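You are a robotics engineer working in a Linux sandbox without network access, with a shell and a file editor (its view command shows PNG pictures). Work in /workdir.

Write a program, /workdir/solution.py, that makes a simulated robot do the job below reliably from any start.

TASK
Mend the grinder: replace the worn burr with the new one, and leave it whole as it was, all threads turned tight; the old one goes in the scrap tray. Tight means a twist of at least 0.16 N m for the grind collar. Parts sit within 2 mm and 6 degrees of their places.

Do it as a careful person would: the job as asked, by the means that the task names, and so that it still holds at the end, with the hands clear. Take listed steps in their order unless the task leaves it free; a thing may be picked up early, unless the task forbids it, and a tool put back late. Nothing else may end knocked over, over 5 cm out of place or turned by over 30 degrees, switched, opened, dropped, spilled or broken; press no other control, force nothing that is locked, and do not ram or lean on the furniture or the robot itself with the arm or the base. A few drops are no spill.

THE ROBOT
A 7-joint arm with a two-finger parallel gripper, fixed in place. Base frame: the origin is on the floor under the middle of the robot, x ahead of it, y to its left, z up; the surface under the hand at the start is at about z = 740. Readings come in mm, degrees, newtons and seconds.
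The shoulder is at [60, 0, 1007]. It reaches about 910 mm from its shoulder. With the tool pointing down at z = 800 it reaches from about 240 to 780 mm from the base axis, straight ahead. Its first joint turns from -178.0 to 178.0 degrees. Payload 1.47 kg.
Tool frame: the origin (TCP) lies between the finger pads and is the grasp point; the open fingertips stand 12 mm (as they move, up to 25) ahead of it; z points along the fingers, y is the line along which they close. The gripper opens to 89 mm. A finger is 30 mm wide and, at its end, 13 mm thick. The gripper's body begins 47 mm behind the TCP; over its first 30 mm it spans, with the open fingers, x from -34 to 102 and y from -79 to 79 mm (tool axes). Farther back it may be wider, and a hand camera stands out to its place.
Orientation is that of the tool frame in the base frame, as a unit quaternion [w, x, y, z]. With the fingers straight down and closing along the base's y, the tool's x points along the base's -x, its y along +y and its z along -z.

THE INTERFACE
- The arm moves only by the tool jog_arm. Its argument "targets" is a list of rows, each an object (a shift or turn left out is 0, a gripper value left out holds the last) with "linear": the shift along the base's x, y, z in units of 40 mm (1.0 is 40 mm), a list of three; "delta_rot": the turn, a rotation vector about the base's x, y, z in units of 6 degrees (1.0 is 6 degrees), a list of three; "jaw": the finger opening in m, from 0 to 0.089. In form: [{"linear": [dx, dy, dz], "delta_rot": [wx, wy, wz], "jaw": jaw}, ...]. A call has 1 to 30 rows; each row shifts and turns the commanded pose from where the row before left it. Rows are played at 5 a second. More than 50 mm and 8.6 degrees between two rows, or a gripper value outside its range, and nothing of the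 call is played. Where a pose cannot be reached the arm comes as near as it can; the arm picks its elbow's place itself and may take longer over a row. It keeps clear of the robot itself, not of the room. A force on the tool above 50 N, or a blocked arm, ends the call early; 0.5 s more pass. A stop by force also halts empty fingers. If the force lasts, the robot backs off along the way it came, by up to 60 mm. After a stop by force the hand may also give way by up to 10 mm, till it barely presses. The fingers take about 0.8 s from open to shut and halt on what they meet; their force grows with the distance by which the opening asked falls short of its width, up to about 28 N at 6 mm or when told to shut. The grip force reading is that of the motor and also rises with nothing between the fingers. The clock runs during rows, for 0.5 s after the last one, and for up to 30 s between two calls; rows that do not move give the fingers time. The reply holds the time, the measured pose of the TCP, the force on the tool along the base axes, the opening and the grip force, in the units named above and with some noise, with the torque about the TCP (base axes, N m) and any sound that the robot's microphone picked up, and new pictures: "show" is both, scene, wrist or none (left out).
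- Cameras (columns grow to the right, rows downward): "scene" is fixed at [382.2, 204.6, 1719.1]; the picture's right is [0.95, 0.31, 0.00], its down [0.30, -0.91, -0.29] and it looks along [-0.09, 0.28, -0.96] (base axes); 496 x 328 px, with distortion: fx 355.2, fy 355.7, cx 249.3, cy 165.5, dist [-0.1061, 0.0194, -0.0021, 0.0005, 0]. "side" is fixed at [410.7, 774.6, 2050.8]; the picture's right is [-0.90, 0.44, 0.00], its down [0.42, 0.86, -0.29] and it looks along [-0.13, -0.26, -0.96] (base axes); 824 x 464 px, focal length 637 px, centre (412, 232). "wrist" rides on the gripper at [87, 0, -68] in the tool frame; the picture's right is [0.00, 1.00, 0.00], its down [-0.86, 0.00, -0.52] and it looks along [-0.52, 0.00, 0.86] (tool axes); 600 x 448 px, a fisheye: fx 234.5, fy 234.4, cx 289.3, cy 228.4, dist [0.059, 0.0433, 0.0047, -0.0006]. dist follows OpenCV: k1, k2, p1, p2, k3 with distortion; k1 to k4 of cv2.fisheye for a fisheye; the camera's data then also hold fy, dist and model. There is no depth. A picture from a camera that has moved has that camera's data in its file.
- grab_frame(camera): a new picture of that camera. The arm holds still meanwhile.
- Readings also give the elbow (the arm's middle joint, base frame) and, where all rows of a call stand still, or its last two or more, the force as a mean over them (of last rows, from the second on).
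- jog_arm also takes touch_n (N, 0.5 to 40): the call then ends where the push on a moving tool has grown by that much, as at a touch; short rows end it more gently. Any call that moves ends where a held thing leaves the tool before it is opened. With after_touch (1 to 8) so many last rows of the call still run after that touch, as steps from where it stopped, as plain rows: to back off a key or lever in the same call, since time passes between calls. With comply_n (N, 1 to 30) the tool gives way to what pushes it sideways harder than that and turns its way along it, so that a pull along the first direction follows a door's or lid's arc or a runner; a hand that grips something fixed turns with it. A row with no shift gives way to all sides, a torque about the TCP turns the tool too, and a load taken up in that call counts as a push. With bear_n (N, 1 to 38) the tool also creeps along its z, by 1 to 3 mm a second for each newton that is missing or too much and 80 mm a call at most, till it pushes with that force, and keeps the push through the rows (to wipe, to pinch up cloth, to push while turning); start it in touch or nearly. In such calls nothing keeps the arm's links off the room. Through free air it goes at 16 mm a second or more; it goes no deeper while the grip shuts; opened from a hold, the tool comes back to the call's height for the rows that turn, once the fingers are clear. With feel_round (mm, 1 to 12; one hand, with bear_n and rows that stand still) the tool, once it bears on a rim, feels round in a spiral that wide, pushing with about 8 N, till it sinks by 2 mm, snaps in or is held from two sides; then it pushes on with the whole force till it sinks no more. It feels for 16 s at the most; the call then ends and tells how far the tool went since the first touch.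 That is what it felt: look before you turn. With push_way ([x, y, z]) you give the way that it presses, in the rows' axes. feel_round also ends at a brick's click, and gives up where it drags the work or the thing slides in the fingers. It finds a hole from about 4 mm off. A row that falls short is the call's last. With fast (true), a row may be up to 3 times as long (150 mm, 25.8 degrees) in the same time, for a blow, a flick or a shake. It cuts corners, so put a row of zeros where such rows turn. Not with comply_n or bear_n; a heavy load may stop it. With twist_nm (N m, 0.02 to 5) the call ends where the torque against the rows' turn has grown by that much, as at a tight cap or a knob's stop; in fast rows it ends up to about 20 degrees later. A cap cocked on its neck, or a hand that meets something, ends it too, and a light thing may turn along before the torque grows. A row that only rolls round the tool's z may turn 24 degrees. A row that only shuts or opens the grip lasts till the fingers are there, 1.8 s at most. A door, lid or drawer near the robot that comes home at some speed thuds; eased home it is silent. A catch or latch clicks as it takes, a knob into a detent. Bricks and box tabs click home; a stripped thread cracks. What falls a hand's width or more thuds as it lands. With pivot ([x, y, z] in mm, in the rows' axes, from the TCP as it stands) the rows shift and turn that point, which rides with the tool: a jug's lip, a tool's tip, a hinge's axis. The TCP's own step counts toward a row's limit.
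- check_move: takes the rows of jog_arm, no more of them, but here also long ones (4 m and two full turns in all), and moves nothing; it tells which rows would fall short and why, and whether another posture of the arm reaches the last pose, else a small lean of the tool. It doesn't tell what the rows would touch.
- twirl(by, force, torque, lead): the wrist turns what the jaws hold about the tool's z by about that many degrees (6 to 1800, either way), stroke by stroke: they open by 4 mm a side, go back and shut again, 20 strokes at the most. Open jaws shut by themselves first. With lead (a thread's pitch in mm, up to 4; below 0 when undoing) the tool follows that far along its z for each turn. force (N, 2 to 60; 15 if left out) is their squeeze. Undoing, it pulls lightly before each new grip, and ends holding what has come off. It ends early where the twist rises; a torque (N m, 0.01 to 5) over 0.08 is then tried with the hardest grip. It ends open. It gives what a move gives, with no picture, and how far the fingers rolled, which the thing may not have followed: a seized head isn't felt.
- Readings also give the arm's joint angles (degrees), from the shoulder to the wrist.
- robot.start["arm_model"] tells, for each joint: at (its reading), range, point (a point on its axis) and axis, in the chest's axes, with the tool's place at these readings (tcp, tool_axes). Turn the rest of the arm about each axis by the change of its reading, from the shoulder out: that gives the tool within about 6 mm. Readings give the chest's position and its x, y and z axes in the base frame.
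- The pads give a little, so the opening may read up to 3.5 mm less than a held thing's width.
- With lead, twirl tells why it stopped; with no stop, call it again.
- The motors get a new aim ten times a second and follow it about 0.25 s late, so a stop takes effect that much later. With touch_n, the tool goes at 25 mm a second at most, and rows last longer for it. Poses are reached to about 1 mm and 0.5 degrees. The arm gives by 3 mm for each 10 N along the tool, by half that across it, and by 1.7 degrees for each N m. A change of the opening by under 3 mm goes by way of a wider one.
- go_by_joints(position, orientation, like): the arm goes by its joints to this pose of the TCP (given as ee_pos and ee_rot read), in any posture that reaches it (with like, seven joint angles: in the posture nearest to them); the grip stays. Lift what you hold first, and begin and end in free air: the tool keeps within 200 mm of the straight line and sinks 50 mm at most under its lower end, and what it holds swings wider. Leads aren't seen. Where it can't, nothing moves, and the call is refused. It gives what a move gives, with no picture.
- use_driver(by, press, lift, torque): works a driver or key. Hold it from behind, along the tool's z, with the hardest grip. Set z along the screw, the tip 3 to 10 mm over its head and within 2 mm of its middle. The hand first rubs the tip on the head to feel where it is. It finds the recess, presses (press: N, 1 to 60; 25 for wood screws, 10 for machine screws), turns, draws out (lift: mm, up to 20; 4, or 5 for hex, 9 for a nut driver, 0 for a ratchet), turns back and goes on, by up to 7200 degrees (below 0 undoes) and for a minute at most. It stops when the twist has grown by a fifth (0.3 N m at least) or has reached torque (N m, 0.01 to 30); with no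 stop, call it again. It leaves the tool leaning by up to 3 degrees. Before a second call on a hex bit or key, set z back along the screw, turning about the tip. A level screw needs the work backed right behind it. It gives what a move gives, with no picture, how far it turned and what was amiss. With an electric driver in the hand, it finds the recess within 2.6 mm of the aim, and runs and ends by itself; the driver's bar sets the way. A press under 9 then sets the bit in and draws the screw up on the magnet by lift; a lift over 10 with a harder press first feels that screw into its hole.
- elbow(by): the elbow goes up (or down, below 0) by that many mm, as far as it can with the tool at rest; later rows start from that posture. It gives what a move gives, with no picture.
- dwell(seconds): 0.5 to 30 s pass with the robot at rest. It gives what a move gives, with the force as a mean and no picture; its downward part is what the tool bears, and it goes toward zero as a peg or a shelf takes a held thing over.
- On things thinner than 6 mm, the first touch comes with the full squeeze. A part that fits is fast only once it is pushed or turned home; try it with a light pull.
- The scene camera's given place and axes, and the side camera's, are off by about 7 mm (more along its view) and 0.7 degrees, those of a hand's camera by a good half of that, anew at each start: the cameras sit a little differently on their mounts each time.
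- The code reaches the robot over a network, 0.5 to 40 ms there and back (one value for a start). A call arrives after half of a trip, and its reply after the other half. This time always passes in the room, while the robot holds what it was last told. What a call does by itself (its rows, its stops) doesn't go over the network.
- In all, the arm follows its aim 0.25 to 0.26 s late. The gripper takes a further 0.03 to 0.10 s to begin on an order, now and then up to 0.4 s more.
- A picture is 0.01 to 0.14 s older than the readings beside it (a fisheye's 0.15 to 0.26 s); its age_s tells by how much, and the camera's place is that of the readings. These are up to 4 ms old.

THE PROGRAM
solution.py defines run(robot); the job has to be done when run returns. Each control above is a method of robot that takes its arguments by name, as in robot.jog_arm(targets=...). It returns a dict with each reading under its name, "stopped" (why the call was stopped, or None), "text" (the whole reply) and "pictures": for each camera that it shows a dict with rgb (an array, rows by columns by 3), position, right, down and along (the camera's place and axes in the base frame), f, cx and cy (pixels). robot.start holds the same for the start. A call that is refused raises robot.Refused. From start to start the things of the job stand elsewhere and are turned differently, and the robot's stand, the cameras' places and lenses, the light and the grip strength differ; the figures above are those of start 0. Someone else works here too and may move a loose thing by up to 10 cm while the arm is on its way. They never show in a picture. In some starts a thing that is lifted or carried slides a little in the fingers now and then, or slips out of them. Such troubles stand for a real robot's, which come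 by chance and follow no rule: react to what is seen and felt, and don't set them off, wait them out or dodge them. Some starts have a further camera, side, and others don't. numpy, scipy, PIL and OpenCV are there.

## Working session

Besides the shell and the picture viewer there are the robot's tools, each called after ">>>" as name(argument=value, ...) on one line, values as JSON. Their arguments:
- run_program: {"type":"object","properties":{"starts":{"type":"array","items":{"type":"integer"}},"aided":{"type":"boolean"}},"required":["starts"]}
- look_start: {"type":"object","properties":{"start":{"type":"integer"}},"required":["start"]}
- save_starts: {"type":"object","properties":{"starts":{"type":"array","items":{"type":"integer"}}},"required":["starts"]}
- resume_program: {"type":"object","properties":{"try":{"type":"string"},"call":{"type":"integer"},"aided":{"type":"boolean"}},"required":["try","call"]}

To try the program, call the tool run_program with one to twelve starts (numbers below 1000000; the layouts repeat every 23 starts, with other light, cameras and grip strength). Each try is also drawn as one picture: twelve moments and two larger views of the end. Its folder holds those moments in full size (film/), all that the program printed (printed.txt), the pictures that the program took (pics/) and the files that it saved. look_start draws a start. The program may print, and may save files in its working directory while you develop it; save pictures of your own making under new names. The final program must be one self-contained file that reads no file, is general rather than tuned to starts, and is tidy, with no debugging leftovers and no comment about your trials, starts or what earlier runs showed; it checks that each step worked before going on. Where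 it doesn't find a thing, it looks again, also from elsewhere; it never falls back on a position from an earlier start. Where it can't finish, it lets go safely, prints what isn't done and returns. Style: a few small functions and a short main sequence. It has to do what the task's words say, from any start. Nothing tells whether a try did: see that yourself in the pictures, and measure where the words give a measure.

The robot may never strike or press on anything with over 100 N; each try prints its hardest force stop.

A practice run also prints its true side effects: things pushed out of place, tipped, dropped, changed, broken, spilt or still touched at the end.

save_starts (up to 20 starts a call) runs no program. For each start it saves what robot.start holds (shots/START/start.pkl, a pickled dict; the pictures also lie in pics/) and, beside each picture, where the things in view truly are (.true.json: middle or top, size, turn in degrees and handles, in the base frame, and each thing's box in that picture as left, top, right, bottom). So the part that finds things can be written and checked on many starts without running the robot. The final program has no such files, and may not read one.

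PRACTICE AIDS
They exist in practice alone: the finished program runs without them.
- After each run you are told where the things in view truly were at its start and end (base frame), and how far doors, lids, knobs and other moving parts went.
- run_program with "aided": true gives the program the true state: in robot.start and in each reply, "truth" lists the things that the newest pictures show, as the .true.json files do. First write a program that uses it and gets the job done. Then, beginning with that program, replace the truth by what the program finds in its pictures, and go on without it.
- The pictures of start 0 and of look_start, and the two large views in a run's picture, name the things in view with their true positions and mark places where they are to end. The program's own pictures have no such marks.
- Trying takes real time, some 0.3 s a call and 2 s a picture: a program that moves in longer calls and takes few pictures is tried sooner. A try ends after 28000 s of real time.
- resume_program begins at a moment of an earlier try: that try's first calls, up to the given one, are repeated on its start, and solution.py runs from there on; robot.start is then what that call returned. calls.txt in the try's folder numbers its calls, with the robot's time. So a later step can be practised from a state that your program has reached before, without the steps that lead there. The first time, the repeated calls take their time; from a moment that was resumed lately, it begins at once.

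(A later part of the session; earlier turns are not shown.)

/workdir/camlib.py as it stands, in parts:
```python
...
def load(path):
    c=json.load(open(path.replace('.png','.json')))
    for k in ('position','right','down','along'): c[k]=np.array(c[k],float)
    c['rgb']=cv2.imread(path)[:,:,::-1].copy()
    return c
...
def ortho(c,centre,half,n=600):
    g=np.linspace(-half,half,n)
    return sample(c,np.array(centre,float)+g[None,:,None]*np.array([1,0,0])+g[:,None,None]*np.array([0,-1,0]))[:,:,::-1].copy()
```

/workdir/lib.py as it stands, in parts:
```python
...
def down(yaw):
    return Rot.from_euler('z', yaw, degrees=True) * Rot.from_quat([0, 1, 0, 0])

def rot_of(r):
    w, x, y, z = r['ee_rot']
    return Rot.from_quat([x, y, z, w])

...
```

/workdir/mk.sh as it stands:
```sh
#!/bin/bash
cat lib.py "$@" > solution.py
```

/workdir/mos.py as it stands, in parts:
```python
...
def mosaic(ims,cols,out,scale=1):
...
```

View /workdir/v/a.png

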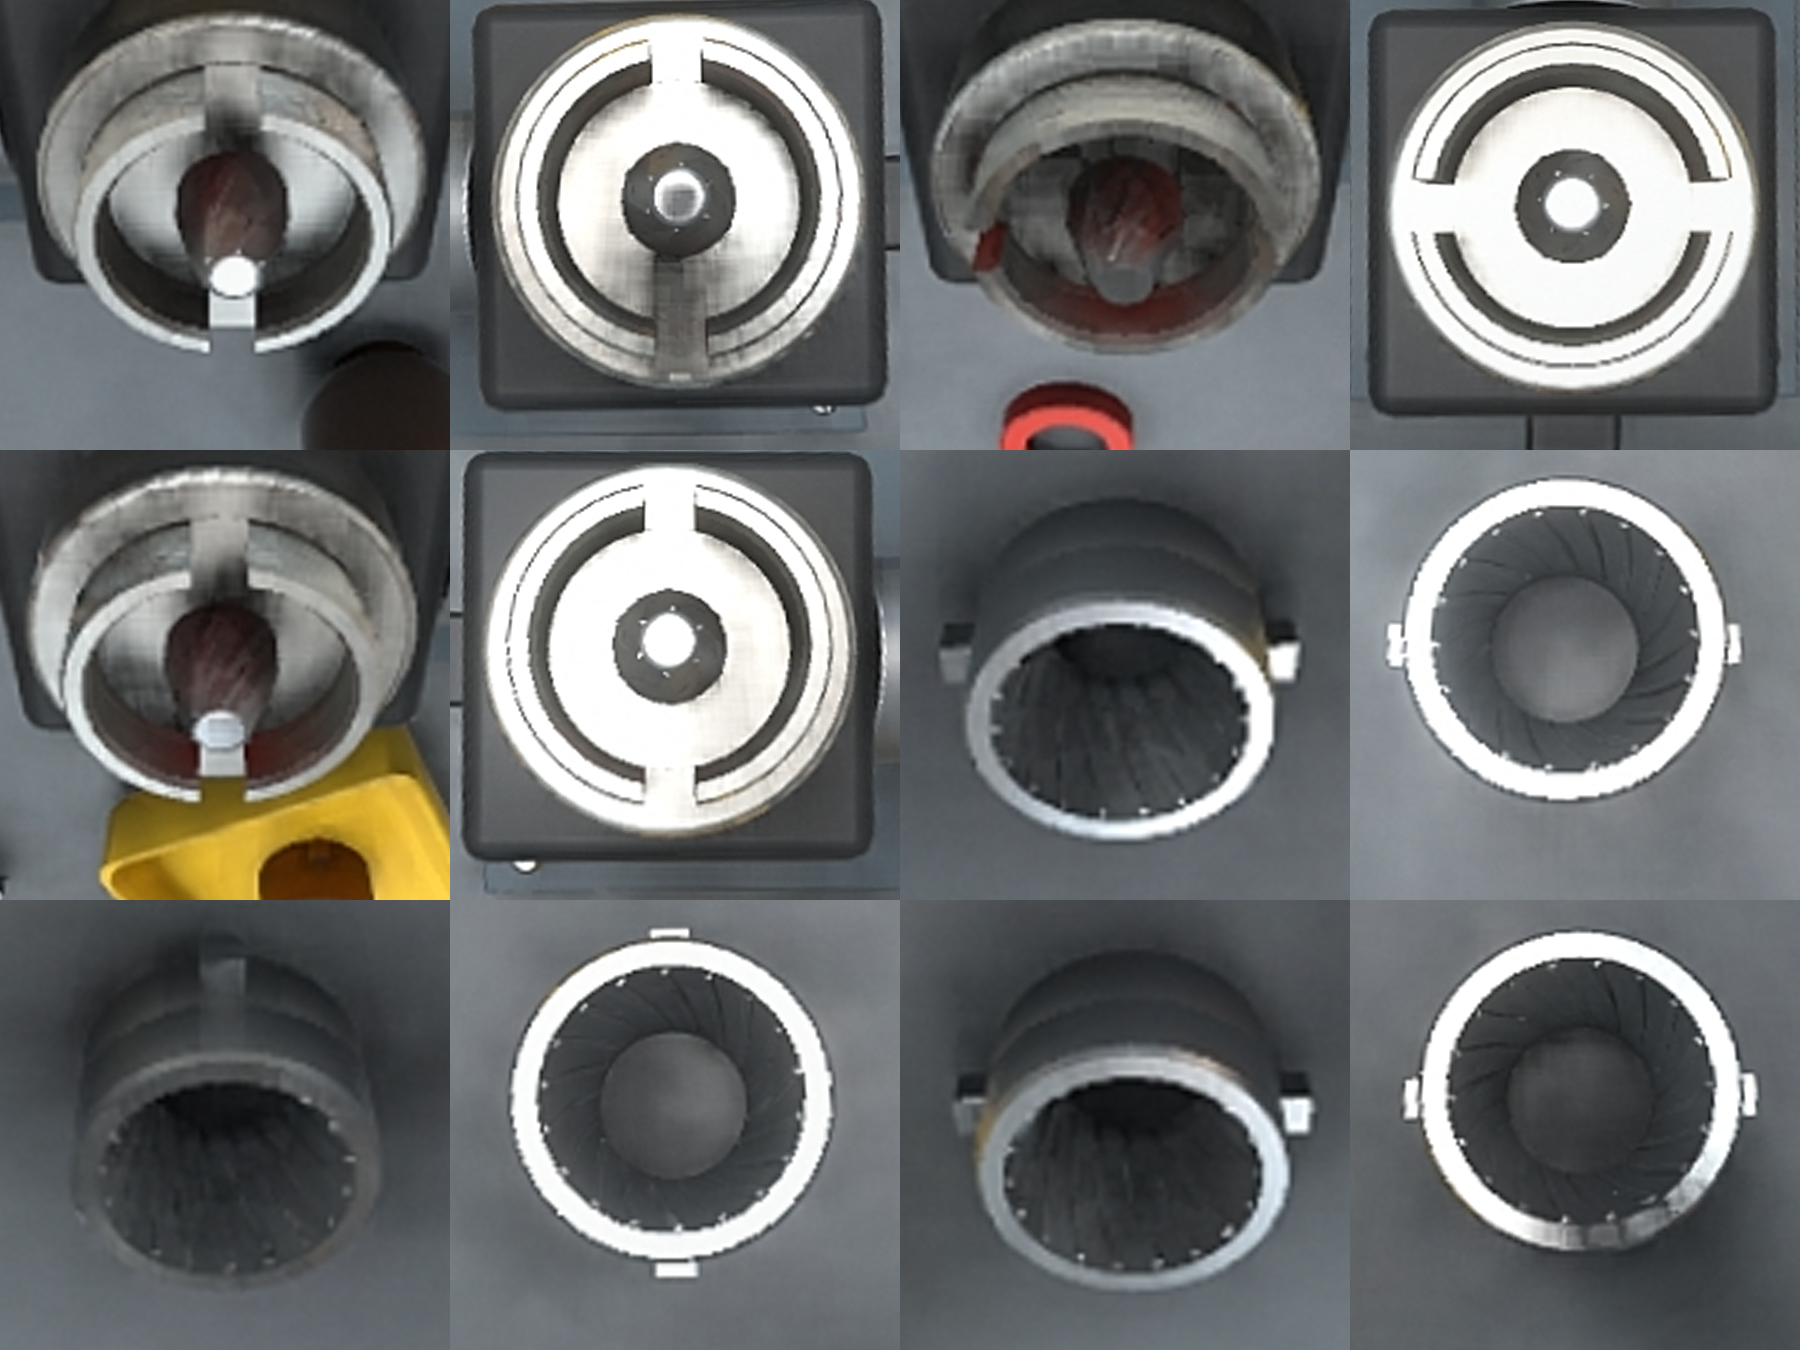

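```bash
cd /workdir; cat > e7.py <<'E'
Z0 = dict(linear=[0, 0, 0])
def run(robot):
    r = robot.start
    cmd = np.array(r['ee_pos']); 
    def j(d, n=1, h=0, **kw):
        nonlocal cmd
        d = np.array(d, float)
        r = robot.jog_arm(targets=[dict(linear=(d / n / 40).tolist())] * n + [Z0] * h, **kw)
        cmd = cmd + d
        e = (rot_of(r) * down(0).inv()).as_euler('ZYX', degrees=True)
        print(d.round(1).tolist(), n, h, 'err', (np.array(r['ee_pos']) - cmd).round(1), e.round(1))
        return np.array(r['ee_pos'])
    j((0,0,0)); j((80,0,-100),4); j((0,0,0)); j((0,0,0))
    for k in range(6): j((0.3,0,0))
    for k in range(4): j((-0.3,0,0))
    for k in range(4): j((0,0,-1))
    for k in range(4): j((0,0,-3))
    for k in range(4): j((0,0,-10),3)
    for k in range(3): j((0,0,10),10)
    for k in range(3): j((0,0,-10),4, touch_n=5)
    for k in range(4):
        goal = cmd + (30,0,0); p = j((30,0,0))
        for i in range(4):
            p = j(goal - p); print('      left', (goal - p).round(1))
E
./mk.sh e7.py
```

```text
(no output)
```

>>> run_program(starts=[0], aided=true)

```text
start 0: the program ran to its end; ended at 47 s after 52 calls; force stops 0; side effects: none; picture: runs/011_start0/film.png
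truly, at the start (base frame, mm): new burr middle [371.0, 433.0, 752.0], turned -114.0 degrees; bean funnel middle [220.0, 530.0, 873.0], turned 0.0 degrees; grind collar middle [220.0, 530.0, 837.0], turned 0.0 degrees; worn burr middle [220.0, 530.0, 828.0], turned 0.0 degrees; scrap tray top [375.0, 561.0, 744.0], turned 26.0 degrees; grinder leaflet middle [257.0, 782.0, 873.0], turned 2.0 degrees
truly, at the end (base frame, mm): new burr middle [371.0, 433.0, 752.0], turned -114.0 degrees; burr retainer middle [220.0, 530.0, 838.0], turned 0.0 degrees; bean funnel middle [220.0, 530.0, 873.0], turned 0.0 degrees; grind collar middle [220.0, 530.0, 837.0], turned 0.0 degrees; worn burr middle [220.0, 530.0, 828.0], turned 0.0 degrees; scrap tray top [375.0, 561.0, 744.0], turned 26.0 degrees; scrap tray middle [375.0, 561.0, 754.0], turned 26.0 degrees; grinder leaflet middle [257.0, 782.0, 873.0], turned 2.0 degrees; pump barrel middle [742.0, 580.0, 825.0], turned 0.0 degrees
, 0.0, -1.0] 1 0 err [-0.4  0.3  0.2] [-0.1  0.   0. ]
[0.0, 0.0, -1.0] 1 0 err [-0.1  0.2 -0.2] [-0.1  0.   0. ]
[0.0, 0.0, -3.0] 1 0 err [-0.3  0.1 -0.3] [-0.1  0.   0. ]
[0.0, 0.0, -3.0] 1 0 err [-0.3  0.5  0.2] [-0.1  0.   0. ]
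[0.0, 0.0, -3.0] 1 0 err [-0.3  0.3  0. ] [-0.1  0.   0. ]
[0.0, 0.0, -3.0] 1 0 err [-0.3  0.5  0.1] [-0.1  0.   0. ]
[0.0, 0.0, -10.0] 3 0 err [-0.5  0.3  0.1] [0. 0. 0.]
[0.0, 0.0, -10.0] 3 0 err [-0.4  0.5 -0.3] [-0.1  0.   0. ]
[0.0, 0.0, -10.0] 3 0 err [-0.6  0.1 -0.3] [0. 0. 0.]
[0.0, 0.0, -10.0] 3 0 err [0.  0.5 0.4] [-0.1  0.   0. ]
[0.0, 0.0, 10.0] 10 0 err [ 0.   0.6 -0.1] [-0.1  0.   0. ]
[0.0, 0.0, 10.0] 10 0 err [-0.7  0.7  1.4] [0. 0. 0.]
[0.0, 0.0, 10.0] 10 0 err [-0.3  0.5 -0.1] [-0.1  0.   0. ]
[0.0, 0.0, -10.0] 4 0 err [-0.1  0.2 -0.3] [-0.1  0.   0. ]
[0.0, 0.0, -10.0] 4 0 err [-0.5  0.2 -0.3] [-0.1  0.   0. ]
[0.0, 0.0, -10.0] 4 0 err [-0.2 -0.5 -0.3] [-0.1  0.   0. ]
[30.0, 0.0, 0.0] 1 0 err [ 0.  -0.3  0.3] [-0.1  0.   0. ]
[0.0, 0.3, -0.3] 1 0 err [-0.7  0.4  0.2] [0. 0. 0.]
      left [ 0.7 -0.7  0.1]
[0.7, -0.7, 0.1] 1 0 err [-0.1  0.4 -0. ] [-0.1  0.   0. ]
      left [-0.6  0.   0.2]
[-0.6, 0.0, 0.2] 1 0 err [ 0.4  0.4 -0.1] [-0.1  0.   0. ]
      left [-0.5  0.   0.1]
[-0.5, 0.0, 0.1] 1 0 err [-0.   0.  -0.1] [0. 0. 0.]
      left [0.4 0.4 0. ]
[30.0, 0.0, 0.0] 1 0 err [ 0.8 -0.2  0.8] [-0.1  0.   0. ]
[-0.8, 0.2, -0.8] 1 0 err [-0.1  0.3  0.1] [0. 0. 0.]
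      left [ 0.9 -0.5  0.7]
[0.9, -0.5, 0.7] 1 0 err [0.3 0.  0.5] [-0.1  0.   0. ]
      left [-0.4  0.3 -0.4]
[-0.4, 0.3, -0.4] 1 0 err [-0.3 -0.5  0.1] [0. 0. 0.]
      left [0.6 0.5 0.4]
[0.6, 0.5, 0.4] 1 0 err [ 0.1 -0.6 -0.1] [-0.1  0.   0. ]
      left [-0.4  0.1  0.2]
[30.0, 0.0, 0.0] 1 0 err [-1.6  1.2  0.8] [0. 0. 0.]
[1.6, -1.2, -0.8] 1 0 err [-0.3  0.7  0.4] [-0.1  0.   0. ]
      left [-1.3  0.5  0.4]
[-1.3, 0.5, 0.4] 1 0 err [-0.3  0.9  0.9] [0. 0. 0.]
      left [ 0.  -0.2 -0.5]
[0.0, -0.2, -0.5] 1 0 err [0.1 0.2 0.3] [-0.1  0.   0. ]
      left [-0.4  0.7  0.6]
[-0.4, 0.7, 0.6] 1 0 err [-0.3  0.   0.4] [-0.1  0.   0. ]
      left [ 0.4  0.2 -0.1]
[30.0, 0.0, 0.0] 1 0 err [1.6 0.3 0.2] [-0.1  0.   0. ]
[-1.6, -0.3, -0.2] 1 0 err [0.7 0.3 0.7] [0. 0. 0.]
      left [ 0.9  0.  -0.5]
[0.9, 0.0, -0.5] 1 0 err [-0.3 -0.   0.2] [-0.1  0.   0. ]
      left [1.  0.3 0.5]
[1.0, 0.3, 0.5] 1 0 err [-0.2  0.1  0.7] [-0.1  0.   0. ]
      left [-0.1 -0.1 -0.5]
[-0.1, -0.1, -0.5] 1 0 err [-0.2  0.2  1.1] [-0.1  0.   0. ]
      left [ 0.  -0.1 -0.4]
```

```bash
cd /workdir; d=$(ls -d runs/* | tail -1); cat $d/printed.txt | head -8
```

```text
[0.0, 0.0, 0.0] 1 0 err [-0.2  0.1  0. ] [0. 0. 0.]
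[80.0, 0.0, -100.0] 4 0 err [0.2 0.8 1.2] [-0.1  0.1 -0.1]
[0.0, 0.0, 0.0] 1 0 err [0.  0.9 1.7] [-0.1  0.   0. ]
[0.0, 0.0, 0.0] 1 0 err [0.  0.9 1.7] [-0.1  0.   0. ]
[0.3, 0.0, 0.0] 1 0 err [-0.3  0.9  1.7] [-0.1  0.   0. ]
[0.3, 0.0, 0.0] 1 0 err [0.5 1.6 0.5] [-0.1  0.   0. ]
[0.3, 0.0, 0.0] 1 0 err [0.1 1.6 0.7] [-0.1  0.   0. ]
[0.3, 0.0, 0.0] 1 0 err [ 0.2  0.5 -0.1] [-0.1  0.   0. ]
```

```bash
cd /workdir; cat > lib.py <<'E'
import numpy as np, cv2
from scipy.spatial.transform import Rotation as Rot
Z = np.array([0, 0, 1.]); Z0 = dict(linear=[0, 0, 0])
WATCH = []
def down(yaw):
    return Rot.from_euler('z', yaw, degrees=True) * Rot.from_quat([0, 1, 0, 0])

def rot_of(r):
    w, x, y, z = r['ee_rot']
    return Rot.from_quat([x, y, z, w])

class Arm:
    def __init__(s, robot):
        s.robot = robot
        s.r = robot.start
        s.cmd = s.pose(); s.var = 1.0
    def pose(s):
        """x y z yaw tiltx tilty"""
        r = s.r
        yaw, ty, tx = (rot_of(r) * down(0).inv()).as_euler('zyx', degrees=True)
        p = r['ee_pos']
        g = np.degrees(np.arctan2(p[1], p[0] - 60)) - 180 - r['joint angles'][6]
        yaw += 360 * round((g - yaw) / 360)
        return np.array([*p, yaw, tx, ty])
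    def log(s, tag):
        r = s.r
        print(f"[{r['clock']:.1f}] {tag}: {s.pose().round(1).tolist()} F={np.round(r.get('mean force', r['ft_force']),1).tolist()} T={r['torque']} w={r['width']} g={r['grip_force']} {(r['stopped'] or '')[:50]}")
        known = ('clock', 'ee_pos', 'ee_rot', 'ft_force', 'torque', 'width', 'grip_force', 'joint angles', 'elbow', 'chest', 'joints allow', 'mean force', 'stopped')
        for l in r['text'].split('\n'):
            if not l.startswith(known): print('      |', l)
    def jog(s, rows, tag='jog', **kw):
        s.r = s.robot.jog_arm(targets=rows, **kw); s.log(tag); return s.r
    def move(s, p=None, yaw=None, jaw=None, step=40, astep=8, tag='move', hold=0, free=True, **kw):
        goal = s.cmd.copy()
        if p is not None: goal[:3] = p
        if yaw is not None: goal[3] = yaw; goal[4:] = 0
        d = goal - s.cmd
        n = int(max(1, np.ceil(np.linalg.norm(d[:3]) / step), np.ceil(np.linalg.norm(d[3:]) / astep)))
        if astep > 8: 
            d[4:] = 0; goal[4:] = s.cmd[4:]
        row = dict(linear=(d[:3] / n / 40).tolist(), delta_rot=(d[[4, 5, 3]] / n / 6).tolist())
        if jaw is not None: row['jaw'] = jaw / 1000
        rows = [row] * n + [Z0] * hold
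        start = s.cmd.copy()
        while rows:
            s.jog(rows[:30], tag, **kw); rows = rows[30:]
            if s.r['stopped']: break
        m = s.pose()
        if s.r['stopped'] or 'bear_n' in kw or 'comply_n' in kw:
            t = (m - start)[:4] @ d[:4] / max(d[:4] @ d[:4], 1e-9)
            s.cmd = start + t * d if 'bear_n' not in kw and 'comply_n' not in kw else m
            s.var += 0.3
        else:
            s.cmd = goal
            if free:
                v = (0.35 + min(np.linalg.norm(d[:3]) + abs(d[3]), 40) / 40) ** 2
                s.var += 0.01
                k = s.var / (s.var + v); s.cmd += k * (m - s.cmd); s.var *= 1 - k
        return s.r
    def exact(s, p, yaw=None, tol=0.45, n=6):
        for _ in range(n):
            s.move(p, yaw if yaw is not None else s.cmd[3], tag='exact')
            if np.linalg.norm(s.pose()[:2] - p[:2]) < tol: break
    def grip(s, jaw, tag='grip'):
        return s.jog([dict(jaw=jaw / 1000)] + [Z0] * 2, tag)
    def look(s, cam='wrist'):
        r = s.robot.grab_frame(camera=cam); s.truth = r.get('truth', [])
        for t in s.truth:
            if t['name'] in WATCH: print('   T', t['name'], t.get('centre', t.get('top')), t.get('yaw'), t.get('tilt'), t.get('foot_top_z'))
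        return r['pictures'][cam]
E
cat > e8.py <<'E'
WATCH[:] = ['new burr']
G = np.array([220, 530, 0.]); B = np.array([371, 433, 0.])
def run(robot):
    a = Arm(robot)
    a.move(B + 800 * Z, -204, jaw=55)
    a.exact(B + 779 * Z, -204)
    a.grip(0)
    a.move(B + 885 * Z)
    a.move(G + 885 * Z, -270)
    a.move(G + 875 * Z, -270)
    a.look()
    for off, dy in (((0,0),0), ((1,0),0), ((0,1),0), ((1.5,0),0), ((0,-1.5),0), ((2.2,0),0), ((0,0),3), ((0,0),-5), ((0,0),8)):
        P = G + np.array([*off, 0])
        print('=====', off, dy)
        a.exact(P + 871 * Z, -270 + dy)
        a.move(P + 850 * Z, step=2, touch_n=6, tag='DOWN')
        a.move(P + 871 * Z, step=4)
    a.look()
E
./mk.sh e8.py
```

```text
(no output)
```

>>> resume_program(try="010_start0", call=187, aided=true)

```text
start 0: the program ran to its end; ended at 294 s after 42 calls; force stops 0; side effects: burr new is still touched; picture: runs/012_start0/film.png
truly, at the start (base frame, mm): new burr middle [371.0, 433.0, 752.0], turned -114.0 degrees; bean funnel middle [220.0, 530.0, 873.0], turned 0.0 degrees; grind collar middle [220.0, 530.0, 837.0], turned 0.0 degrees; worn burr middle [220.0, 530.0, 828.0], turned 0.0 degrees; scrap tray top [375.0, 561.0, 744.0], turned 26.0 degrees; grinder leaflet middle [257.0, 782.0, 873.0], turned 2.0 degrees
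truly, at the end (base frame, mm): new burr middle [220.0, 531.0, 844.0], turned -172.0 degrees; burr retainer middle [199.0, 371.0, 745.0], turned 0.0 degrees; bean funnel middle [89.0, 480.0, 766.0], turned 0.0 degrees; grind collar middle [91.0, 401.0, 759.0], turned 41.0 degrees; worn burr middle [378.0, 560.0, 756.0], turned 0.0 degrees; scrap tray top [375.0, 561.0, 744.0], turned 26.0 degrees; scrap tray middle [375.0, 561.0, 754.0], turned 26.0 degrees; grinder leaflet middle [257.0, 782.0, 873.0], turned 2.0 degrees
.1 g=28.6 
[272.9] DOWN: [219.9, 529.0, 855.0, -270.0, 0.2, 0.0] F=[0.5, 1.7, -0.1] T=[0.04, 0.0, -0.03] w=37.1 g=28.1 stopped in row 11: the force on the tool changed b
[274.2] move: [218.6, 527.4, 870.8, -270.0, -0.0, 0.0] F=[0.5, 0.6, -1.4] T=[-0.04, 0.01, -0.04] w=37.1 g=27.6 
===== (2.2, 0) 0
[274.9] exact: [221.2, 529.6, 870.3, -270.0, 0.2, 0.0] F=[0.9, -0.4, -1.3] T=[0.02, 0.0, 0.02] w=37.1 g=27.5 
[275.6] exact: [222.4, 530.1, 871.2, -270.0, 0.2, 0.0] F=[0.3, -1.0, -1.4] T=[-0.01, 0.0, -0.01] w=37.1 g=27.9 
[277.0] DOWN: [223.5, 530.9, 866.9, -270.0, 0.2, 0.0] F=[0.4, -0.4, -0.3] T=[0.01, -0.03, 0.02] w=37.1 g=27.9 stopped in row 4: the force on the tool changed by
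[277.9] move: [223.7, 530.3, 870.7, -270.0, 0.2, 0.0] F=[0.0, -1.0, -1.1] T=[0.02, 0.01, -0.02] w=37.1 g=27.9 
===== (0, 0) 3
[278.6] exact: [220.1, 530.3, 871.1, -267.0, -0.2, -0.1] F=[0.4, 0.1, -1.9] T=[0.02, -0.02, -0.01] w=37.1 g=27.6 
[281.4] DOWN: [220.2, 530.2, 855.1, -267.0, -0.2, -0.1] F=[0.1, 0.5, 0.1] T=[-0.05, 0.01, -0.03] w=37.1 g=27.9 stopped in row 11: the force on the tool changed b
[282.7] move: [219.5, 530.4, 871.4, -266.9, -0.2, -0.2] F=[0.1, 0.0, -2.0] T=[-0.02, -0.01, 0.03] w=37.1 g=28.0 
===== (0, 0) -5
[283.8] exact: [220.0, 530.0, 870.9, -274.9, -0.2, 0.1] F=[0.0, -0.8, -0.5] T=[-0.01, 0.0, -0.02] w=37.1 g=27.8 
[286.0] DOWN: [219.8, 530.3, 862.0, -274.9, -0.2, 0.1] F=[-0.5, 0.3, 0.7] T=[0.01, 0.0, 0.08] w=37.1 g=27.9 stopped in row 8: the force on the tool changed by
[287.1] move: [219.7, 529.4, 869.9, -274.9, -0.2, 0.1] F=[0.4, 0.1, -1.6] T=[-0.02, 0.0, -0.02] w=37.1 g=28.1 
===== (0, 0) 8
[288.0] exact: [221.0, 530.0, 870.6, -262.1, 0.2, 0.2] F=[0.7, 0.1, -1.2] T=[0.02, 0.0, 0.01] w=37.1 g=28.3 
[288.7] exact: [220.8, 529.8, 870.7, -262.3, 0.2, 0.2] F=[0.5, 0.4, -1.8] T=[-0.04, 0.01, -0.01] w=37.1 g=27.9 
[289.4] exact: [219.4, 530.7, 871.0, -261.8, -0.4, 0.1] F=[1.4, 0.3, -1.6] T=[-0.03, 0.0, 0.04] w=37.1 g=28.0 
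[290.1] exact: [220.6, 530.9, 871.8, -261.8, -0.2, 0.1] F=[0.4, 0.4, -1.4] T=[-0.04, -0.01, 0.0] w=37.1 g=28.3 
[290.8] exact: [220.0, 529.7, 871.3, -261.8, 0.3, -0.3] F=[0.2, -0.4, -1.4] T=[0.02, 0.05, 0.01] w=37.1 g=28.2 
[292.7] DOWN: [220.6, 530.3, 864.0, -261.8, 0.3, -0.3] F=[-0.9, 0.3, -0.5] T=[0.02, -0.03, -0.01] w=37.1 g=27.5 stopped in row 7: the force on the tool changed by
[293.6] move: [220.3, 530.6, 870.7, -261.8, 0.3, -0.1] F=[0.7, -0.3, -1.3] T=[0.0, 0.02, 0.03] w=37.1 g=27.8 
   T new burr [220.0, 531.0, 844.0] -172.0 1 [831.0, 856.0]
```

```bash
cd /workdir; d=$(ls -d runs/* | tail -1); cat $d/printed.txt | grep -e ==== -e DOWN -e '  T' -e '|'| cut -c1-150; tail -1 $d/calls.txt
```

```text
   T new burr [220.0, 530.0, 848.0] -180.0 0 [836.0, 860.0]
===== (0, 0) 0
[252.0] DOWN: [219.9, 531.0, 855.1, -270.0, 0.2, -0.1] F=[0.6, -1.7, 0.6] T=[0.0, -0.03, -0.01] w=37.1 g=28.0 stopped in row 11: the force on the tool
===== (1, 0) 0
[257.5] DOWN: [221.1, 530.4, 855.3, -270.0, -0.2, -0.2] F=[1.3, -0.5, 0.2] T=[0.05, -0.02, -0.03] w=37.1 g=28.0 stopped in row 11: the force on the to
===== (0, 1) 0
[262.3] DOWN: [220.2, 531.0, 855.0, -270.0, 0.1, -0.1] F=[0.4, 0.2, -0.5] T=[-0.05, -0.01, 0.01] w=37.1 g=27.6 stopped in row 11: the force on the too
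===== (1.5, 0) 0
[268.0] DOWN: [221.1, 530.5, 855.1, -270.0, 0.1, -0.1] F=[0.1, -1.4, 0.8] T=[0.02, 0.0, -0.03] w=37.1 g=27.7 stopped in row 11: the force on the tool 
===== (0, -1.5) 0
[272.9] DOWN: [219.9, 529.0, 855.0, -270.0, 0.2, 0.0] F=[0.5, 1.7, -0.1] T=[0.04, 0.0, -0.03] w=37.1 g=28.1 stopped in row 11: the force on the tool c
===== (2.2, 0) 0
[277.0] DOWN: [223.5, 530.9, 866.9, -270.0, 0.2, 0.0] F=[0.4, -0.4, -0.3] T=[0.01, -0.03, 0.02] w=37.1 g=27.9 stopped in row 4: the force on the tool 
===== (0, 0) 3
[281.4] DOWN: [220.2, 530.2, 855.1, -267.0, -0.2, -0.1] F=[0.1, 0.5, 0.1] T=[-0.05, 0.01, -0.03] w=37.1 g=27.9 stopped in row 11: the force on the too
===== (0, 0) -5
[286.0] DOWN: [219.8, 530.3, 862.0, -274.9, -0.2, 0.1] F=[-0.5, 0.3, 0.7] T=[0.01, 0.0, 0.08] w=37.1 g=27.9 stopped in row 8: the force on the tool ch
===== (0, 0) 8
[292.7] DOWN: [220.6, 530.3, 864.0, -261.8, 0.3, -0.3] F=[-0.9, 0.3, -0.5] T=[0.02, -0.03, -0.01] w=37.1 g=27.5 stopped in row 7: the force on the too
   T new burr [220.0, 531.0, 844.0] -172.0 1 [831.0, 856.0]
229 293.6 s grab_frame
```

```bash
cd /workdir; cat > e9.py <<'E'
WATCH[:] = ['new burr','burr retainer', 'grind collar']
G = np.array([220, 530, 0.])
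def run(robot):
    a = Arm(robot)
    a.exact(G + 871 * Z, -270)
    a.move(G + 850 * Z, step=2, touch_n=6, tag='DOWN')
    a.grip(55)
    a.move(G + 885 * Z)
    a.look()
    B = np.array([199, 371, 0.])
    a.move(B + 885 * Z, -90)
    a.move(B + 780 * Z, jaw=62)
    a.exact(B + 765 * Z)
    a.grip(0)
    a.move(B + 880 * Z)
    a.move(G + 880 * Z)
    for off in ((0,0), (1,0), (0,1.5), (-2,0), (0,-3), (0,0)):
        P = G + np.array([*off, 0])
        print('=====', off)
        a.move(P + 869 * Z, step=4)
        a.exact(P + 869 * Z, -90)
        a.move(P + 850 * Z, step=2, touch_n=5, tag='DOWN')
    a.grip(62)
    a.move(G + 890 * Z)
    a.look()
    B = np.array([91, 401, 0.])
    a.move(B + 890 * Z, 20)
    a.move(B + 800 * Z, jaw=74)
    a.exact(B + 770 * Z)
    a.grip(0)
    a.move(B + 890 * Z)
    a.move(G + 890 * Z)
    for off in ((0,0), (1,0), (0,1.5), (-2,0), (0,-3), (0,0)):
        P = G + np.array([*off, 0])
        print('=====', off)
        a.move(P + 880 * Z, step=6)
        a.exact(P + 880 * Z, 20)
        a.move(P + 845 * Z, step=3, touch_n=5, tag='DOWN')
    a.look()
E
./mk.sh e9.py
```

```text
(no output)
```

>>> resume_program(try="012_start0", call=228, aided=true)

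```text
start 0: the program ran to its end; ended at 399 s after 88 calls; force stops 0; side effects: grinder collar is still touched; picture: runs/013_start0/film.png
truly, at the start (base frame, mm): new burr middle [371.0, 433.0, 752.0], turned -114.0 degrees; bean funnel middle [220.0, 530.0, 873.0], turned 0.0 degrees; grind collar middle [220.0, 530.0, 837.0], turned 0.0 degrees; worn burr middle [220.0, 530.0, 828.0], turned 0.0 degrees; scrap tray top [375.0, 561.0, 744.0], turned 26.0 degrees; grinder leaflet middle [257.0, 782.0, 873.0], turned 2.0 degrees
truly, at the end (base frame, mm): new burr middle [219.0, 530.0, 828.0], turned 179.0 degrees; burr retainer middle [220.0, 529.0, 838.0], turned -1.0 degrees; bean funnel middle [89.0, 481.0, 766.0], turned 0.0 degrees; grind collar middle [220.0, 530.0, 842.0], turned 41.0 degrees; worn burr middle [378.0, 560.0, 756.0], turned 0.0 degrees; scrap tray top [375.0, 561.0, 744.0], turned 26.0 degrees; scrap tray middle [375.0, 561.0, 754.0], turned 26.0 degrees; grinder leaflet middle [257.0, 782.0, 873.0], turned 2.0 degrees
0.3] T=[0.02, 0.0, 0.02] w=57.3 g=27.5 
[376.1] DOWN: [220.4, 529.8, 852.6, 20.4, 0.2, 0.0] F=[0.3, -0.6, 0.5] T=[0.03, 0.02, 0.02] w=57.3 g=27.1 stopped in row 12: the force on the tool changed b
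===== (0, 1.5)
[377.6] move: [219.8, 531.5, 879.7, 20.4, 0.2, 0.0] F=[0.0, 1.0, -1.7] T=[-0.04, -0.03, -0.01] w=57.3 g=27.6 
[378.3] exact: [220.1, 531.4, 880.0, 19.8, 0.2, 0.0] F=[-0.8, 0.2, -0.4] T=[0.03, 0.0, 0.01] w=57.3 g=27.6 
[380.9] DOWN: [220.3, 531.4, 857.4, 19.9, 0.2, 0.0] F=[0.6, 0.2, 0.4] T=[0.02, 0.02, -0.02] w=57.3 g=27.7 stopped in row 11: the force on the tool changed b
===== (-2, 0)
[382.2] move: [217.7, 529.0, 879.1, 19.9, -0.2, -0.0] F=[0.6, 0.0, -1.0] T=[0.0, -0.01, -0.03] w=57.3 g=27.2 
[382.9] exact: [217.8, 529.3, 878.9, 19.9, -0.2, -0.0] F=[-1.3, 0.8, -0.8] T=[0.0, 0.02, 0.0] w=57.3 g=28.1 
[383.7] exact: [217.5, 530.3, 879.7, 19.9, -0.2, -0.0] F=[-0.8, 1.1, -0.7] T=[0.0, -0.03, 0.02] w=57.3 g=26.7 
[384.4] exact: [218.4, 530.6, 880.3, 19.9, 0.3, 0.2] F=[-0.1, 0.3, -0.7] T=[0.03, -0.03, 0.0] w=57.3 g=27.0 
[385.1] exact: [218.6, 530.5, 880.3, 19.9, 0.3, 0.2] F=[0.5, 0.3, -0.3] T=[0.0, -0.01, -0.01] w=57.3 g=27.9 
[385.8] exact: [218.9, 530.2, 879.8, 20.3, -0.1, -0.0] F=[0.0, -0.3, -1.6] T=[-0.01, -0.01, 0.0] w=57.3 g=27.0 
[386.5] exact: [218.6, 530.3, 880.0, 20.3, -0.0, 0.0] F=[0.4, -0.5, -0.8] T=[0.0, 0.02, -0.01] w=57.3 g=26.8 
[389.0] DOWN: [216.6, 530.9, 858.0, 20.3, -0.0, 0.0] F=[-0.1, 0.2, 0.2] T=[0.01, 0.0, 0.0] w=57.3 g=27.3 stopped in row 10: the force on the tool changed b
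===== (0, -3)
[390.3] move: [219.5, 526.5, 879.1, 20.3, -0.0, 0.0] F=[-0.5, -0.3, -0.9] T=[0.01, 0.01, 0.02] w=57.3 g=27.2 
[391.0] exact: [219.8, 526.7, 880.0, 20.3, -0.0, 0.0] F=[0.6, -0.1, -0.5] T=[0.04, -0.01, -0.03] w=57.3 g=27.7 
[393.8] DOWN: [220.4, 529.9, 852.6, 20.1, 0.2, 0.0] F=[2.3, 6.0, -4.9] T=[0.12, 0.03, -0.01] w=56.9 g=27.5 stopped in row 11: the force on the tool changed b
===== (0, 0)
[395.3] move: [220.3, 531.1, 882.3, 20.2, -0.1, -0.2] F=[0.3, -0.2, -1.0] T=[-0.01, -0.03, 0.0] w=56.9 g=26.7 
[396.0] exact: [220.4, 530.0, 880.8, 19.7, -0.1, -0.2] F=[0.3, -0.3, -0.7] T=[0.01, 0.01, 0.02] w=56.9 g=27.5 
[398.8] DOWN: [220.4, 529.9, 852.9, 19.7, -0.1, -0.2] F=[-0.2, 0.0, -0.3] T=[0.02, 0.01, 0.01] w=56.9 g=27.6 stopped in row 11: the force on the tool changed b
   T new burr [219.0, 530.0, 828.0] 179.0 0 [816.0, 840.0]
   T burr retainer [220.0, 529.0, 838.0] -1.0 0 [833.0, 844.0]
   T grind collar [220.0, 530.0, 842.0] 41.0 0 [823.0, 862.0]
```

```bash
cd /workdir; d=$(ls -d runs/* | tail -1); cat $d/printed.txt | grep -e ==== -e DOWN -e '  T' -e '|'| cut -c1-120; tail -1 $d/calls.txt
```

```text
[300.8] DOWN: [219.5, 530.8, 855.0, -269.6, -0.2, 0.2] F=[0.2, -1.4, 0.2] T=[-0.03, -0.01, -0.01] w=37.3 g=28.2 stopped 
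   T new burr [219.0, 531.0, 828.0] -180.0 0 [816.0, 840.0]
   T burr retainer [199.0, 371.0, 745.0] 0.0 0 [740.0, 751.0]
   T grind collar [91.0, 401.0, 759.0] 41.0 0 [740.0, 779.0]
===== (0, 0)
[322.3] DOWN: [219.3, 531.3, 856.6, -89.8, -0.2, 0.2] F=[0.4, -0.5, 0.6] T=[0.01, 0.01, -0.01] w=45.2 g=27.5 stopped in 
===== (1, 0)
[329.6] DOWN: [221.5, 530.0, 856.7, -90.0, 0.2, 0.0] F=[-0.1, -0.7, 0.5] T=[-0.01, -0.01, 0.0] w=45.2 g=27.3 stopped in 
===== (0, 1.5)
[334.2] DOWN: [220.1, 531.1, 856.8, -90.0, 0.2, 0.0] F=[0.4, 0.1, 0.5] T=[-0.01, 0.01, 0.0] w=45.2 g=27.6 stopped in row
===== (-2, 0)
[338.6] DOWN: [218.3, 530.4, 856.7, -89.8, 0.2, 0.0] F=[0.2, 0.3, 1.2] T=[-0.01, 0.04, 0.01] w=45.2 g=27.6 stopped in ro
===== (0, -3)
[343.1] DOWN: [220.3, 527.3, 863.9, -89.9, -0.1, -0.2] F=[0.6, -0.7, 0.3] T=[-0.02, -0.01, 0.01] w=45.2 g=27.8 stopped i
===== (0, 0)
[347.1] DOWN: [220.0, 530.9, 856.6, -89.9, -0.1, 0.1] F=[0.4, -0.5, 0.6] T=[-0.03, -0.02, -0.02] w=45.2 g=27.8 stopped i
   T new burr [219.0, 530.0, 828.0] 180.0 0 [816.0, 840.0]
   T burr retainer [220.0, 530.0, 838.0] 0.0 0 [833.0, 844.0]
   T grind collar [91.0, 401.0, 759.0] 41.0 0 [740.0, 779.0]
===== (0, 0)
[367.5] DOWN: [220.5, 529.9, 852.5, 19.8, 0.2, 0.0] F=[0.7, 0.2, 1.0] T=[0.0, 0.03, -0.03] w=57.3 g=27.2 stopped in row 
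===== (1, 0)
[376.1] DOWN: [220.4, 529.8, 852.6, 20.4, 0.2, 0.0] F=[0.3, -0.6, 0.5] T=[0.03, 0.02, 0.02] w=57.3 g=27.1 stopped in row
===== (0, 1.5)
[380.9] DOWN: [220.3, 531.4, 857.4, 19.9, 0.2, 0.0] F=[0.6, 0.2, 0.4] T=[0.02, 0.02, -0.02] w=57.3 g=27.7 stopped in row
===== (-2, 0)
[389.0] DOWN: [216.6, 530.9, 858.0, 20.3, -0.0, 0.0] F=[-0.1, 0.2, 0.2] T=[0.01, 0.0, 0.0] w=57.3 g=27.3 stopped in row 
===== (0, -3)
[393.8] DOWN: [220.4, 529.9, 852.6, 20.1, 0.2, 0.0] F=[2.3, 6.0, -4.9] T=[0.12, 0.03, -0.01] w=56.9 g=27.5 stopped in ro
===== (0, 0)
[398.8] DOWN: [220.4, 529.9, 852.9, 19.7, -0.1, -0.2] F=[-0.2, 0.0, -0.3] T=[0.02, 0.01, 0.01] w=56.9 g=27.6 stopped in 
   T new burr [219.0, 530.0, 828.0] 179.0 0 [816.0, 840.0]
   T burr retainer [220.0, 529.0, 838.0] -1.0 0 [833.0, 844.0]
   T grind collar [220.0, 530.0, 842.0] 41.0 0 [823.0, 862.0]
316 398.8 s grab_frame
```

```bash
cd /workdir; cat > e10.py <<'E'
WATCH[:] = ['grind collar']
G = np.array([220.3, 530, 0.])
def run(robot):
    a = Arm(robot)
    a.move(a.cmd[:3] - 0.7 * Z, free=False)
    tot = 0
    def turn(d, n, **kw):
        nonlocal tot
        a.move(a.cmd[:3] - Z * 1.5 * d / 360, a.cmd[3] - d, astep=d / n + 0.01, hold=2, free=False, tag=f'turn {tot}', **kw); tot += d
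    for s in range(3):
        for k in range(4): turn(70, 5, twist_nm=0.15)
        a.look()
        a.grip(68)
        a.move(None, 20, astep=22)
        a.exact(G + a.cmd[2] * Z, 20)
        a.grip(0)
    turn(140, 10, twist_nm=0.15)
    for k in range(25):
        turn(6, 1)
        if a.r['torque'][2] > 0.36: break
    a.look()
E
./mk.sh e10.py
```

```text
(no output)
```

>>> resume_program(try="013_start0", call=315, aided=true)

```text
start 0: the program ran to its end; ended at 471 s after 56 calls; force stops 0; side effects: grinder collar is still touched; picture: runs/014_start0/film.png
truly, at the start (base frame, mm): new burr middle [371.0, 433.0, 752.0], turned -114.0 degrees; bean funnel middle [220.0, 530.0, 873.0], turned 0.0 degrees; grind collar middle [220.0, 530.0, 837.0], turned 0.0 degrees; worn burr middle [220.0, 530.0, 828.0], turned 0.0 degrees; scrap tray top [375.0, 561.0, 744.0], turned 26.0 degrees; grinder leaflet middle [257.0, 782.0, 873.0], turned 2.0 degrees
truly, at the end (base frame, mm): new burr middle [220.0, 530.0, 828.0], turned 180.0 degrees; burr retainer middle [220.0, 529.0, 838.0], turned -1.0 degrees; bean funnel middle [89.0, 482.0, 766.0], turned 0.0 degrees; grind collar middle [220.0, 530.0, 837.0], turned 40.0 degrees; worn burr middle [378.0, 560.0, 756.0], turned 0.0 degrees; scrap tray top [375.0, 561.0, 744.0], turned 26.0 degrees; scrap tray middle [375.0, 561.0, 754.0], turned 26.0 degrees; grinder leaflet middle [257.0, 782.0, 873.0], turned 2.0 degrees
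3] T=[0.01, 0.0, 0.01] w=68.6 g=0.1 
[446.6] exact: [219.9, 530.4, 848.0, 19.9, 0.1, 0.1] F=[0.2, 0.4, -0.3] T=[-0.03, 0.04, 0.02] w=68.6 g=0.1 
[447.3] exact: [220.0, 530.2, 847.9, 19.9, 0.0, -0.2] F=[-0.4, -0.7, 0.0] T=[0.04, 0.0, -0.02] w=68.6 g=0.1 
[448.8] grip: [220.1, 529.9, 848.1, 19.9, 0.0, -0.2] F=[0.0, -0.1, 0.3] T=[-0.02, -0.05, -0.01] w=58.0 g=28.0 
[451.7] turn 840: [220.5, 530.1, 847.6, -120.3, -0.1, 0.2] F=[-0.0, 0.3, 3.0] T=[0.01, 0.0, 0.06] w=58.0 g=27.4 
[452.8] turn 980: [220.5, 530.1, 847.6, -126.0, -0.2, 0.2] F=[-0.4, -0.3, 3.0] T=[-0.01, 0.02, 0.02] w=58.0 g=27.6 
[453.9] turn 986: [220.5, 530.1, 847.6, -132.4, -0.2, 0.2] F=[-0.6, -0.2, 2.9] T=[0.01, 0.01, 0.04] w=58.0 g=27.5 
[455.0] turn 992: [220.5, 530.1, 847.5, -138.1, -0.2, 0.2] F=[-0.3, -0.1, 2.6] T=[0.01, -0.03, 0.02] w=58.0 g=27.3 
[456.1] turn 998: [220.5, 530.1, 847.5, -144.1, -0.2, 0.2] F=[-0.2, -0.3, 2.7] T=[-0.03, -0.01, 0.03] w=58.0 g=27.7 
[457.2] turn 1004: [220.5, 530.1, 847.5, -150.2, -0.1, 0.2] F=[-0.4, -0.5, 2.6] T=[-0.04, 0.01, -0.01] w=58.0 g=27.6 
[458.4] turn 1010: [220.5, 530.0, 847.5, -155.9, -0.0, 0.2] F=[-0.3, 2.7, 1.5] T=[-0.09, -0.01, 0.02] w=58.0 g=27.4 
[459.5] turn 1016: [220.5, 530.0, 847.4, -161.9, -0.0, 0.2] F=[-0.5, 2.9, 1.5] T=[-0.06, 0.0, 0.04] w=58.0 g=27.4 
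[460.6] turn 1022: [220.5, 530.0, 847.4, -168.1, -0.0, 0.2] F=[-0.1, 3.7, 0.2] T=[-0.05, 0.0, 0.02] w=58.0 g=27.5 
[461.7] turn 1028: [220.5, 530.0, 847.4, -173.9, -0.0, 0.2] F=[-0.6, 1.1, 2.0] T=[-0.02, 0.01, 0.05] w=58.0 g=27.6 
[462.8] turn 1034: [220.5, 530.0, 847.4, -180.1, 0.0, 0.2] F=[-0.3, 0.2, 2.8] T=[0.0, 0.03, 0.02] w=58.0 g=27.8 
[463.9] turn 1040: [220.5, 530.0, 847.4, -186.0, 0.0, 0.2] F=[-0.7, 0.6, 3.1] T=[0.0, 0.05, 0.04] w=58.0 g=27.5 
[465.0] turn 1046: [220.5, 530.0, 847.3, -192.0, 0.0, 0.2] F=[-0.5, 0.2, 3.0] T=[0.0, 0.05, 0.04] w=58.0 g=27.8 
[466.1] turn 1052: [220.5, 530.0, 847.3, -197.9, 0.0, 0.2] F=[-0.8, 0.3, 2.9] T=[-0.03, -0.01, 0.1] w=58.0 g=27.6 
[467.2] turn 1058: [220.5, 530.0, 847.3, -203.8, 0.0, 0.2] F=[-1.6, -1.2, 3.5] T=[-0.01, 0.0, 0.17] w=58.0 g=27.9 
[468.3] turn 1064: [220.5, 530.0, 847.3, -209.7, 0.1, 0.2] F=[-1.9, -2.7, 2.4] T=[0.09, -0.03, 0.23] w=58.0 g=27.3 
[469.4] turn 1070: [220.5, 530.0, 847.2, -215.6, 0.1, 0.2] F=[-1.4, -3.6, 4.0] T=[0.06, 0.0, 0.32] w=58.0 g=28.1 
[470.6] turn 1076: [220.5, 529.9, 847.2, -221.1, 0.1, 0.1] F=[-1.6, -1.1, 3.6] T=[0.03, -0.01, 0.51] w=58.0 g=27.5 
   T grind collar [220.0, 530.0, 837.0] 40.0 0 [818.0, 857.0]
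```

```bash
cd /workdir; d=$(ls -d runs/* | tail -1); cat $d/printed.txt | grep -e ==== -e turn -e '  T' -e '|'| cut -c1-130 | head -20; tail -1 $d/calls.txt
```

```text
[400.6] turn 0: [220.3, 529.8, 852.7, -50.6, -0.2, 0.1] F=[1.5, -0.1, 2.5] T=[-0.01, -0.03, 0.07] w=56.9 g=27.4 
[402.5] turn 70: [220.1, 529.8, 852.6, -120.4, -0.0, 0.3] F=[0.6, -0.3, 2.5] T=[0.0, 0.02, 0.03] w=56.9 g=27.7 
[404.4] turn 140: [220.0, 529.9, 852.3, -190.4, 0.2, 0.1] F=[1.8, 1.2, 2.5] T=[-0.06, 0.03, 0.0] w=56.9 g=27.5 
[406.3] turn 210: [220.2, 530.0, 851.9, -260.6, 0.2, -0.1] F=[1.8, 0.7, 3.1] T=[-0.04, -0.01, 0.01] w=56.9 g=27.8 
   T grind collar [220.0, 530.0, 841.0] 121.0 0 [821.0, 860.0]
[418.6] turn 280: [220.3, 530.1, 851.2, -50.3, 0.1, -0.0] F=[-0.6, -0.2, 2.9] T=[-0.04, 0.0, 0.03] w=57.9 g=27.7 
[420.6] turn 350: [220.2, 530.0, 850.9, -120.4, -0.1, -0.1] F=[-0.6, -0.2, 2.8] T=[0.01, 0.04, 0.04] w=57.9 g=27.6 
[422.5] turn 420: [220.3, 529.9, 850.6, -190.4, -0.1, 0.0] F=[-0.6, -1.2, 4.3] T=[-0.03, 0.01, 0.01] w=57.9 g=27.7 
[424.4] turn 490: [220.4, 529.9, 850.3, -260.3, -0.0, 0.2] F=[-0.8, -1.6, 4.6] T=[-0.03, -0.02, 0.02] w=57.9 g=27.6 
   T grind collar [220.0, 530.0, 840.0] -159.0 0 [820.0, 859.0]
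[433.4] turn 560: [220.3, 530.1, 847.9, -50.1, -0.2, -0.2] F=[0.1, 0.1, 0.2] T=[-0.03, 0.01, -0.05] w=56.9 g=27.5 
[435.3] turn 630: [220.4, 530.1, 847.7, -120.0, -0.2, 0.1] F=[-0.6, 0.4, 0.5] T=[0.02, -0.02, -0.04] w=56.9 g=27.8 
[437.2] turn 700: [220.4, 529.9, 847.4, -190.1, 0.0, 0.2] F=[-0.6, -1.0, 2.2] T=[-0.02, 0.04, -0.06] w=56.9 g=27.5 
[439.1] turn 770: [220.3, 529.8, 847.1, -260.3, 0.2, 0.0] F=[-0.1, -0.4, 2.6] T=[-0.04, 0.0, 0.03] w=56.9 g=27.7 
   T grind collar [220.0, 530.0, 838.0] -80.0 0 [819.0, 858.0]
[451.7] turn 840: [220.5, 530.1, 847.6, -120.3, -0.1, 0.2] F=[-0.0, 0.3, 3.0] T=[0.01, 0.0, 0.06] w=58.0 g=27.4 
[452.8] turn 980: [220.5, 530.1, 847.6, -126.0, -0.2, 0.2] F=[-0.4, -0.3, 3.0] T=[-0.01, 0.02, 0.02] w=58.0 g=27.6 
[453.9] turn 986: [220.5, 530.1, 847.6, -132.4, -0.2, 0.2] F=[-0.6, -0.2, 2.9] T=[0.01, 0.01, 0.04] w=58.0 g=27.5 
[455.0] turn 992: [220.5, 530.1, 847.5, -138.1, -0.2, 0.2] F=[-0.3, -0.1, 2.6] T=[0.01, -0.03, 0.02] w=58.0 g=27.3 
[456.1] turn 998: [220.5, 530.1, 847.5, -144.1, -0.2, 0.2] F=[-0.2, -0.3, 2.7] T=[-0.03, -0.01, 0.03] w=58.0 g=27.7 
371 470.6 s grab_frame
```

```bash
cd /workdir; python3 -c "
from camlib import *; from mos import *
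import json,glob
ims=[]
for s in range(23):
    T={t['name']:t for f in glob.glob(f'shots/{s}/pics/*.true.json') for t in json.load(open(f))['things']}
    g=T['bean funnel']['centre']
    c=load(f'shots/{s}/pics/000_scene.png')
    i=ortho(c,(g[0]+50,g[1],740),450,300)
    cv2.circle(i,(int(150-(g[0]+50)/3),int(150+g[1]/3)),int(700/3),(0,0,255),1)
    cv2.putText(i,f'{s} {g[0]:.0f},{g[1]:.0f}',(5,20),0,0.6,(0,255,255),2); ims.append(i)
mosaic(ims,6,'v/a.png')
"
```

```text
(no output)
```

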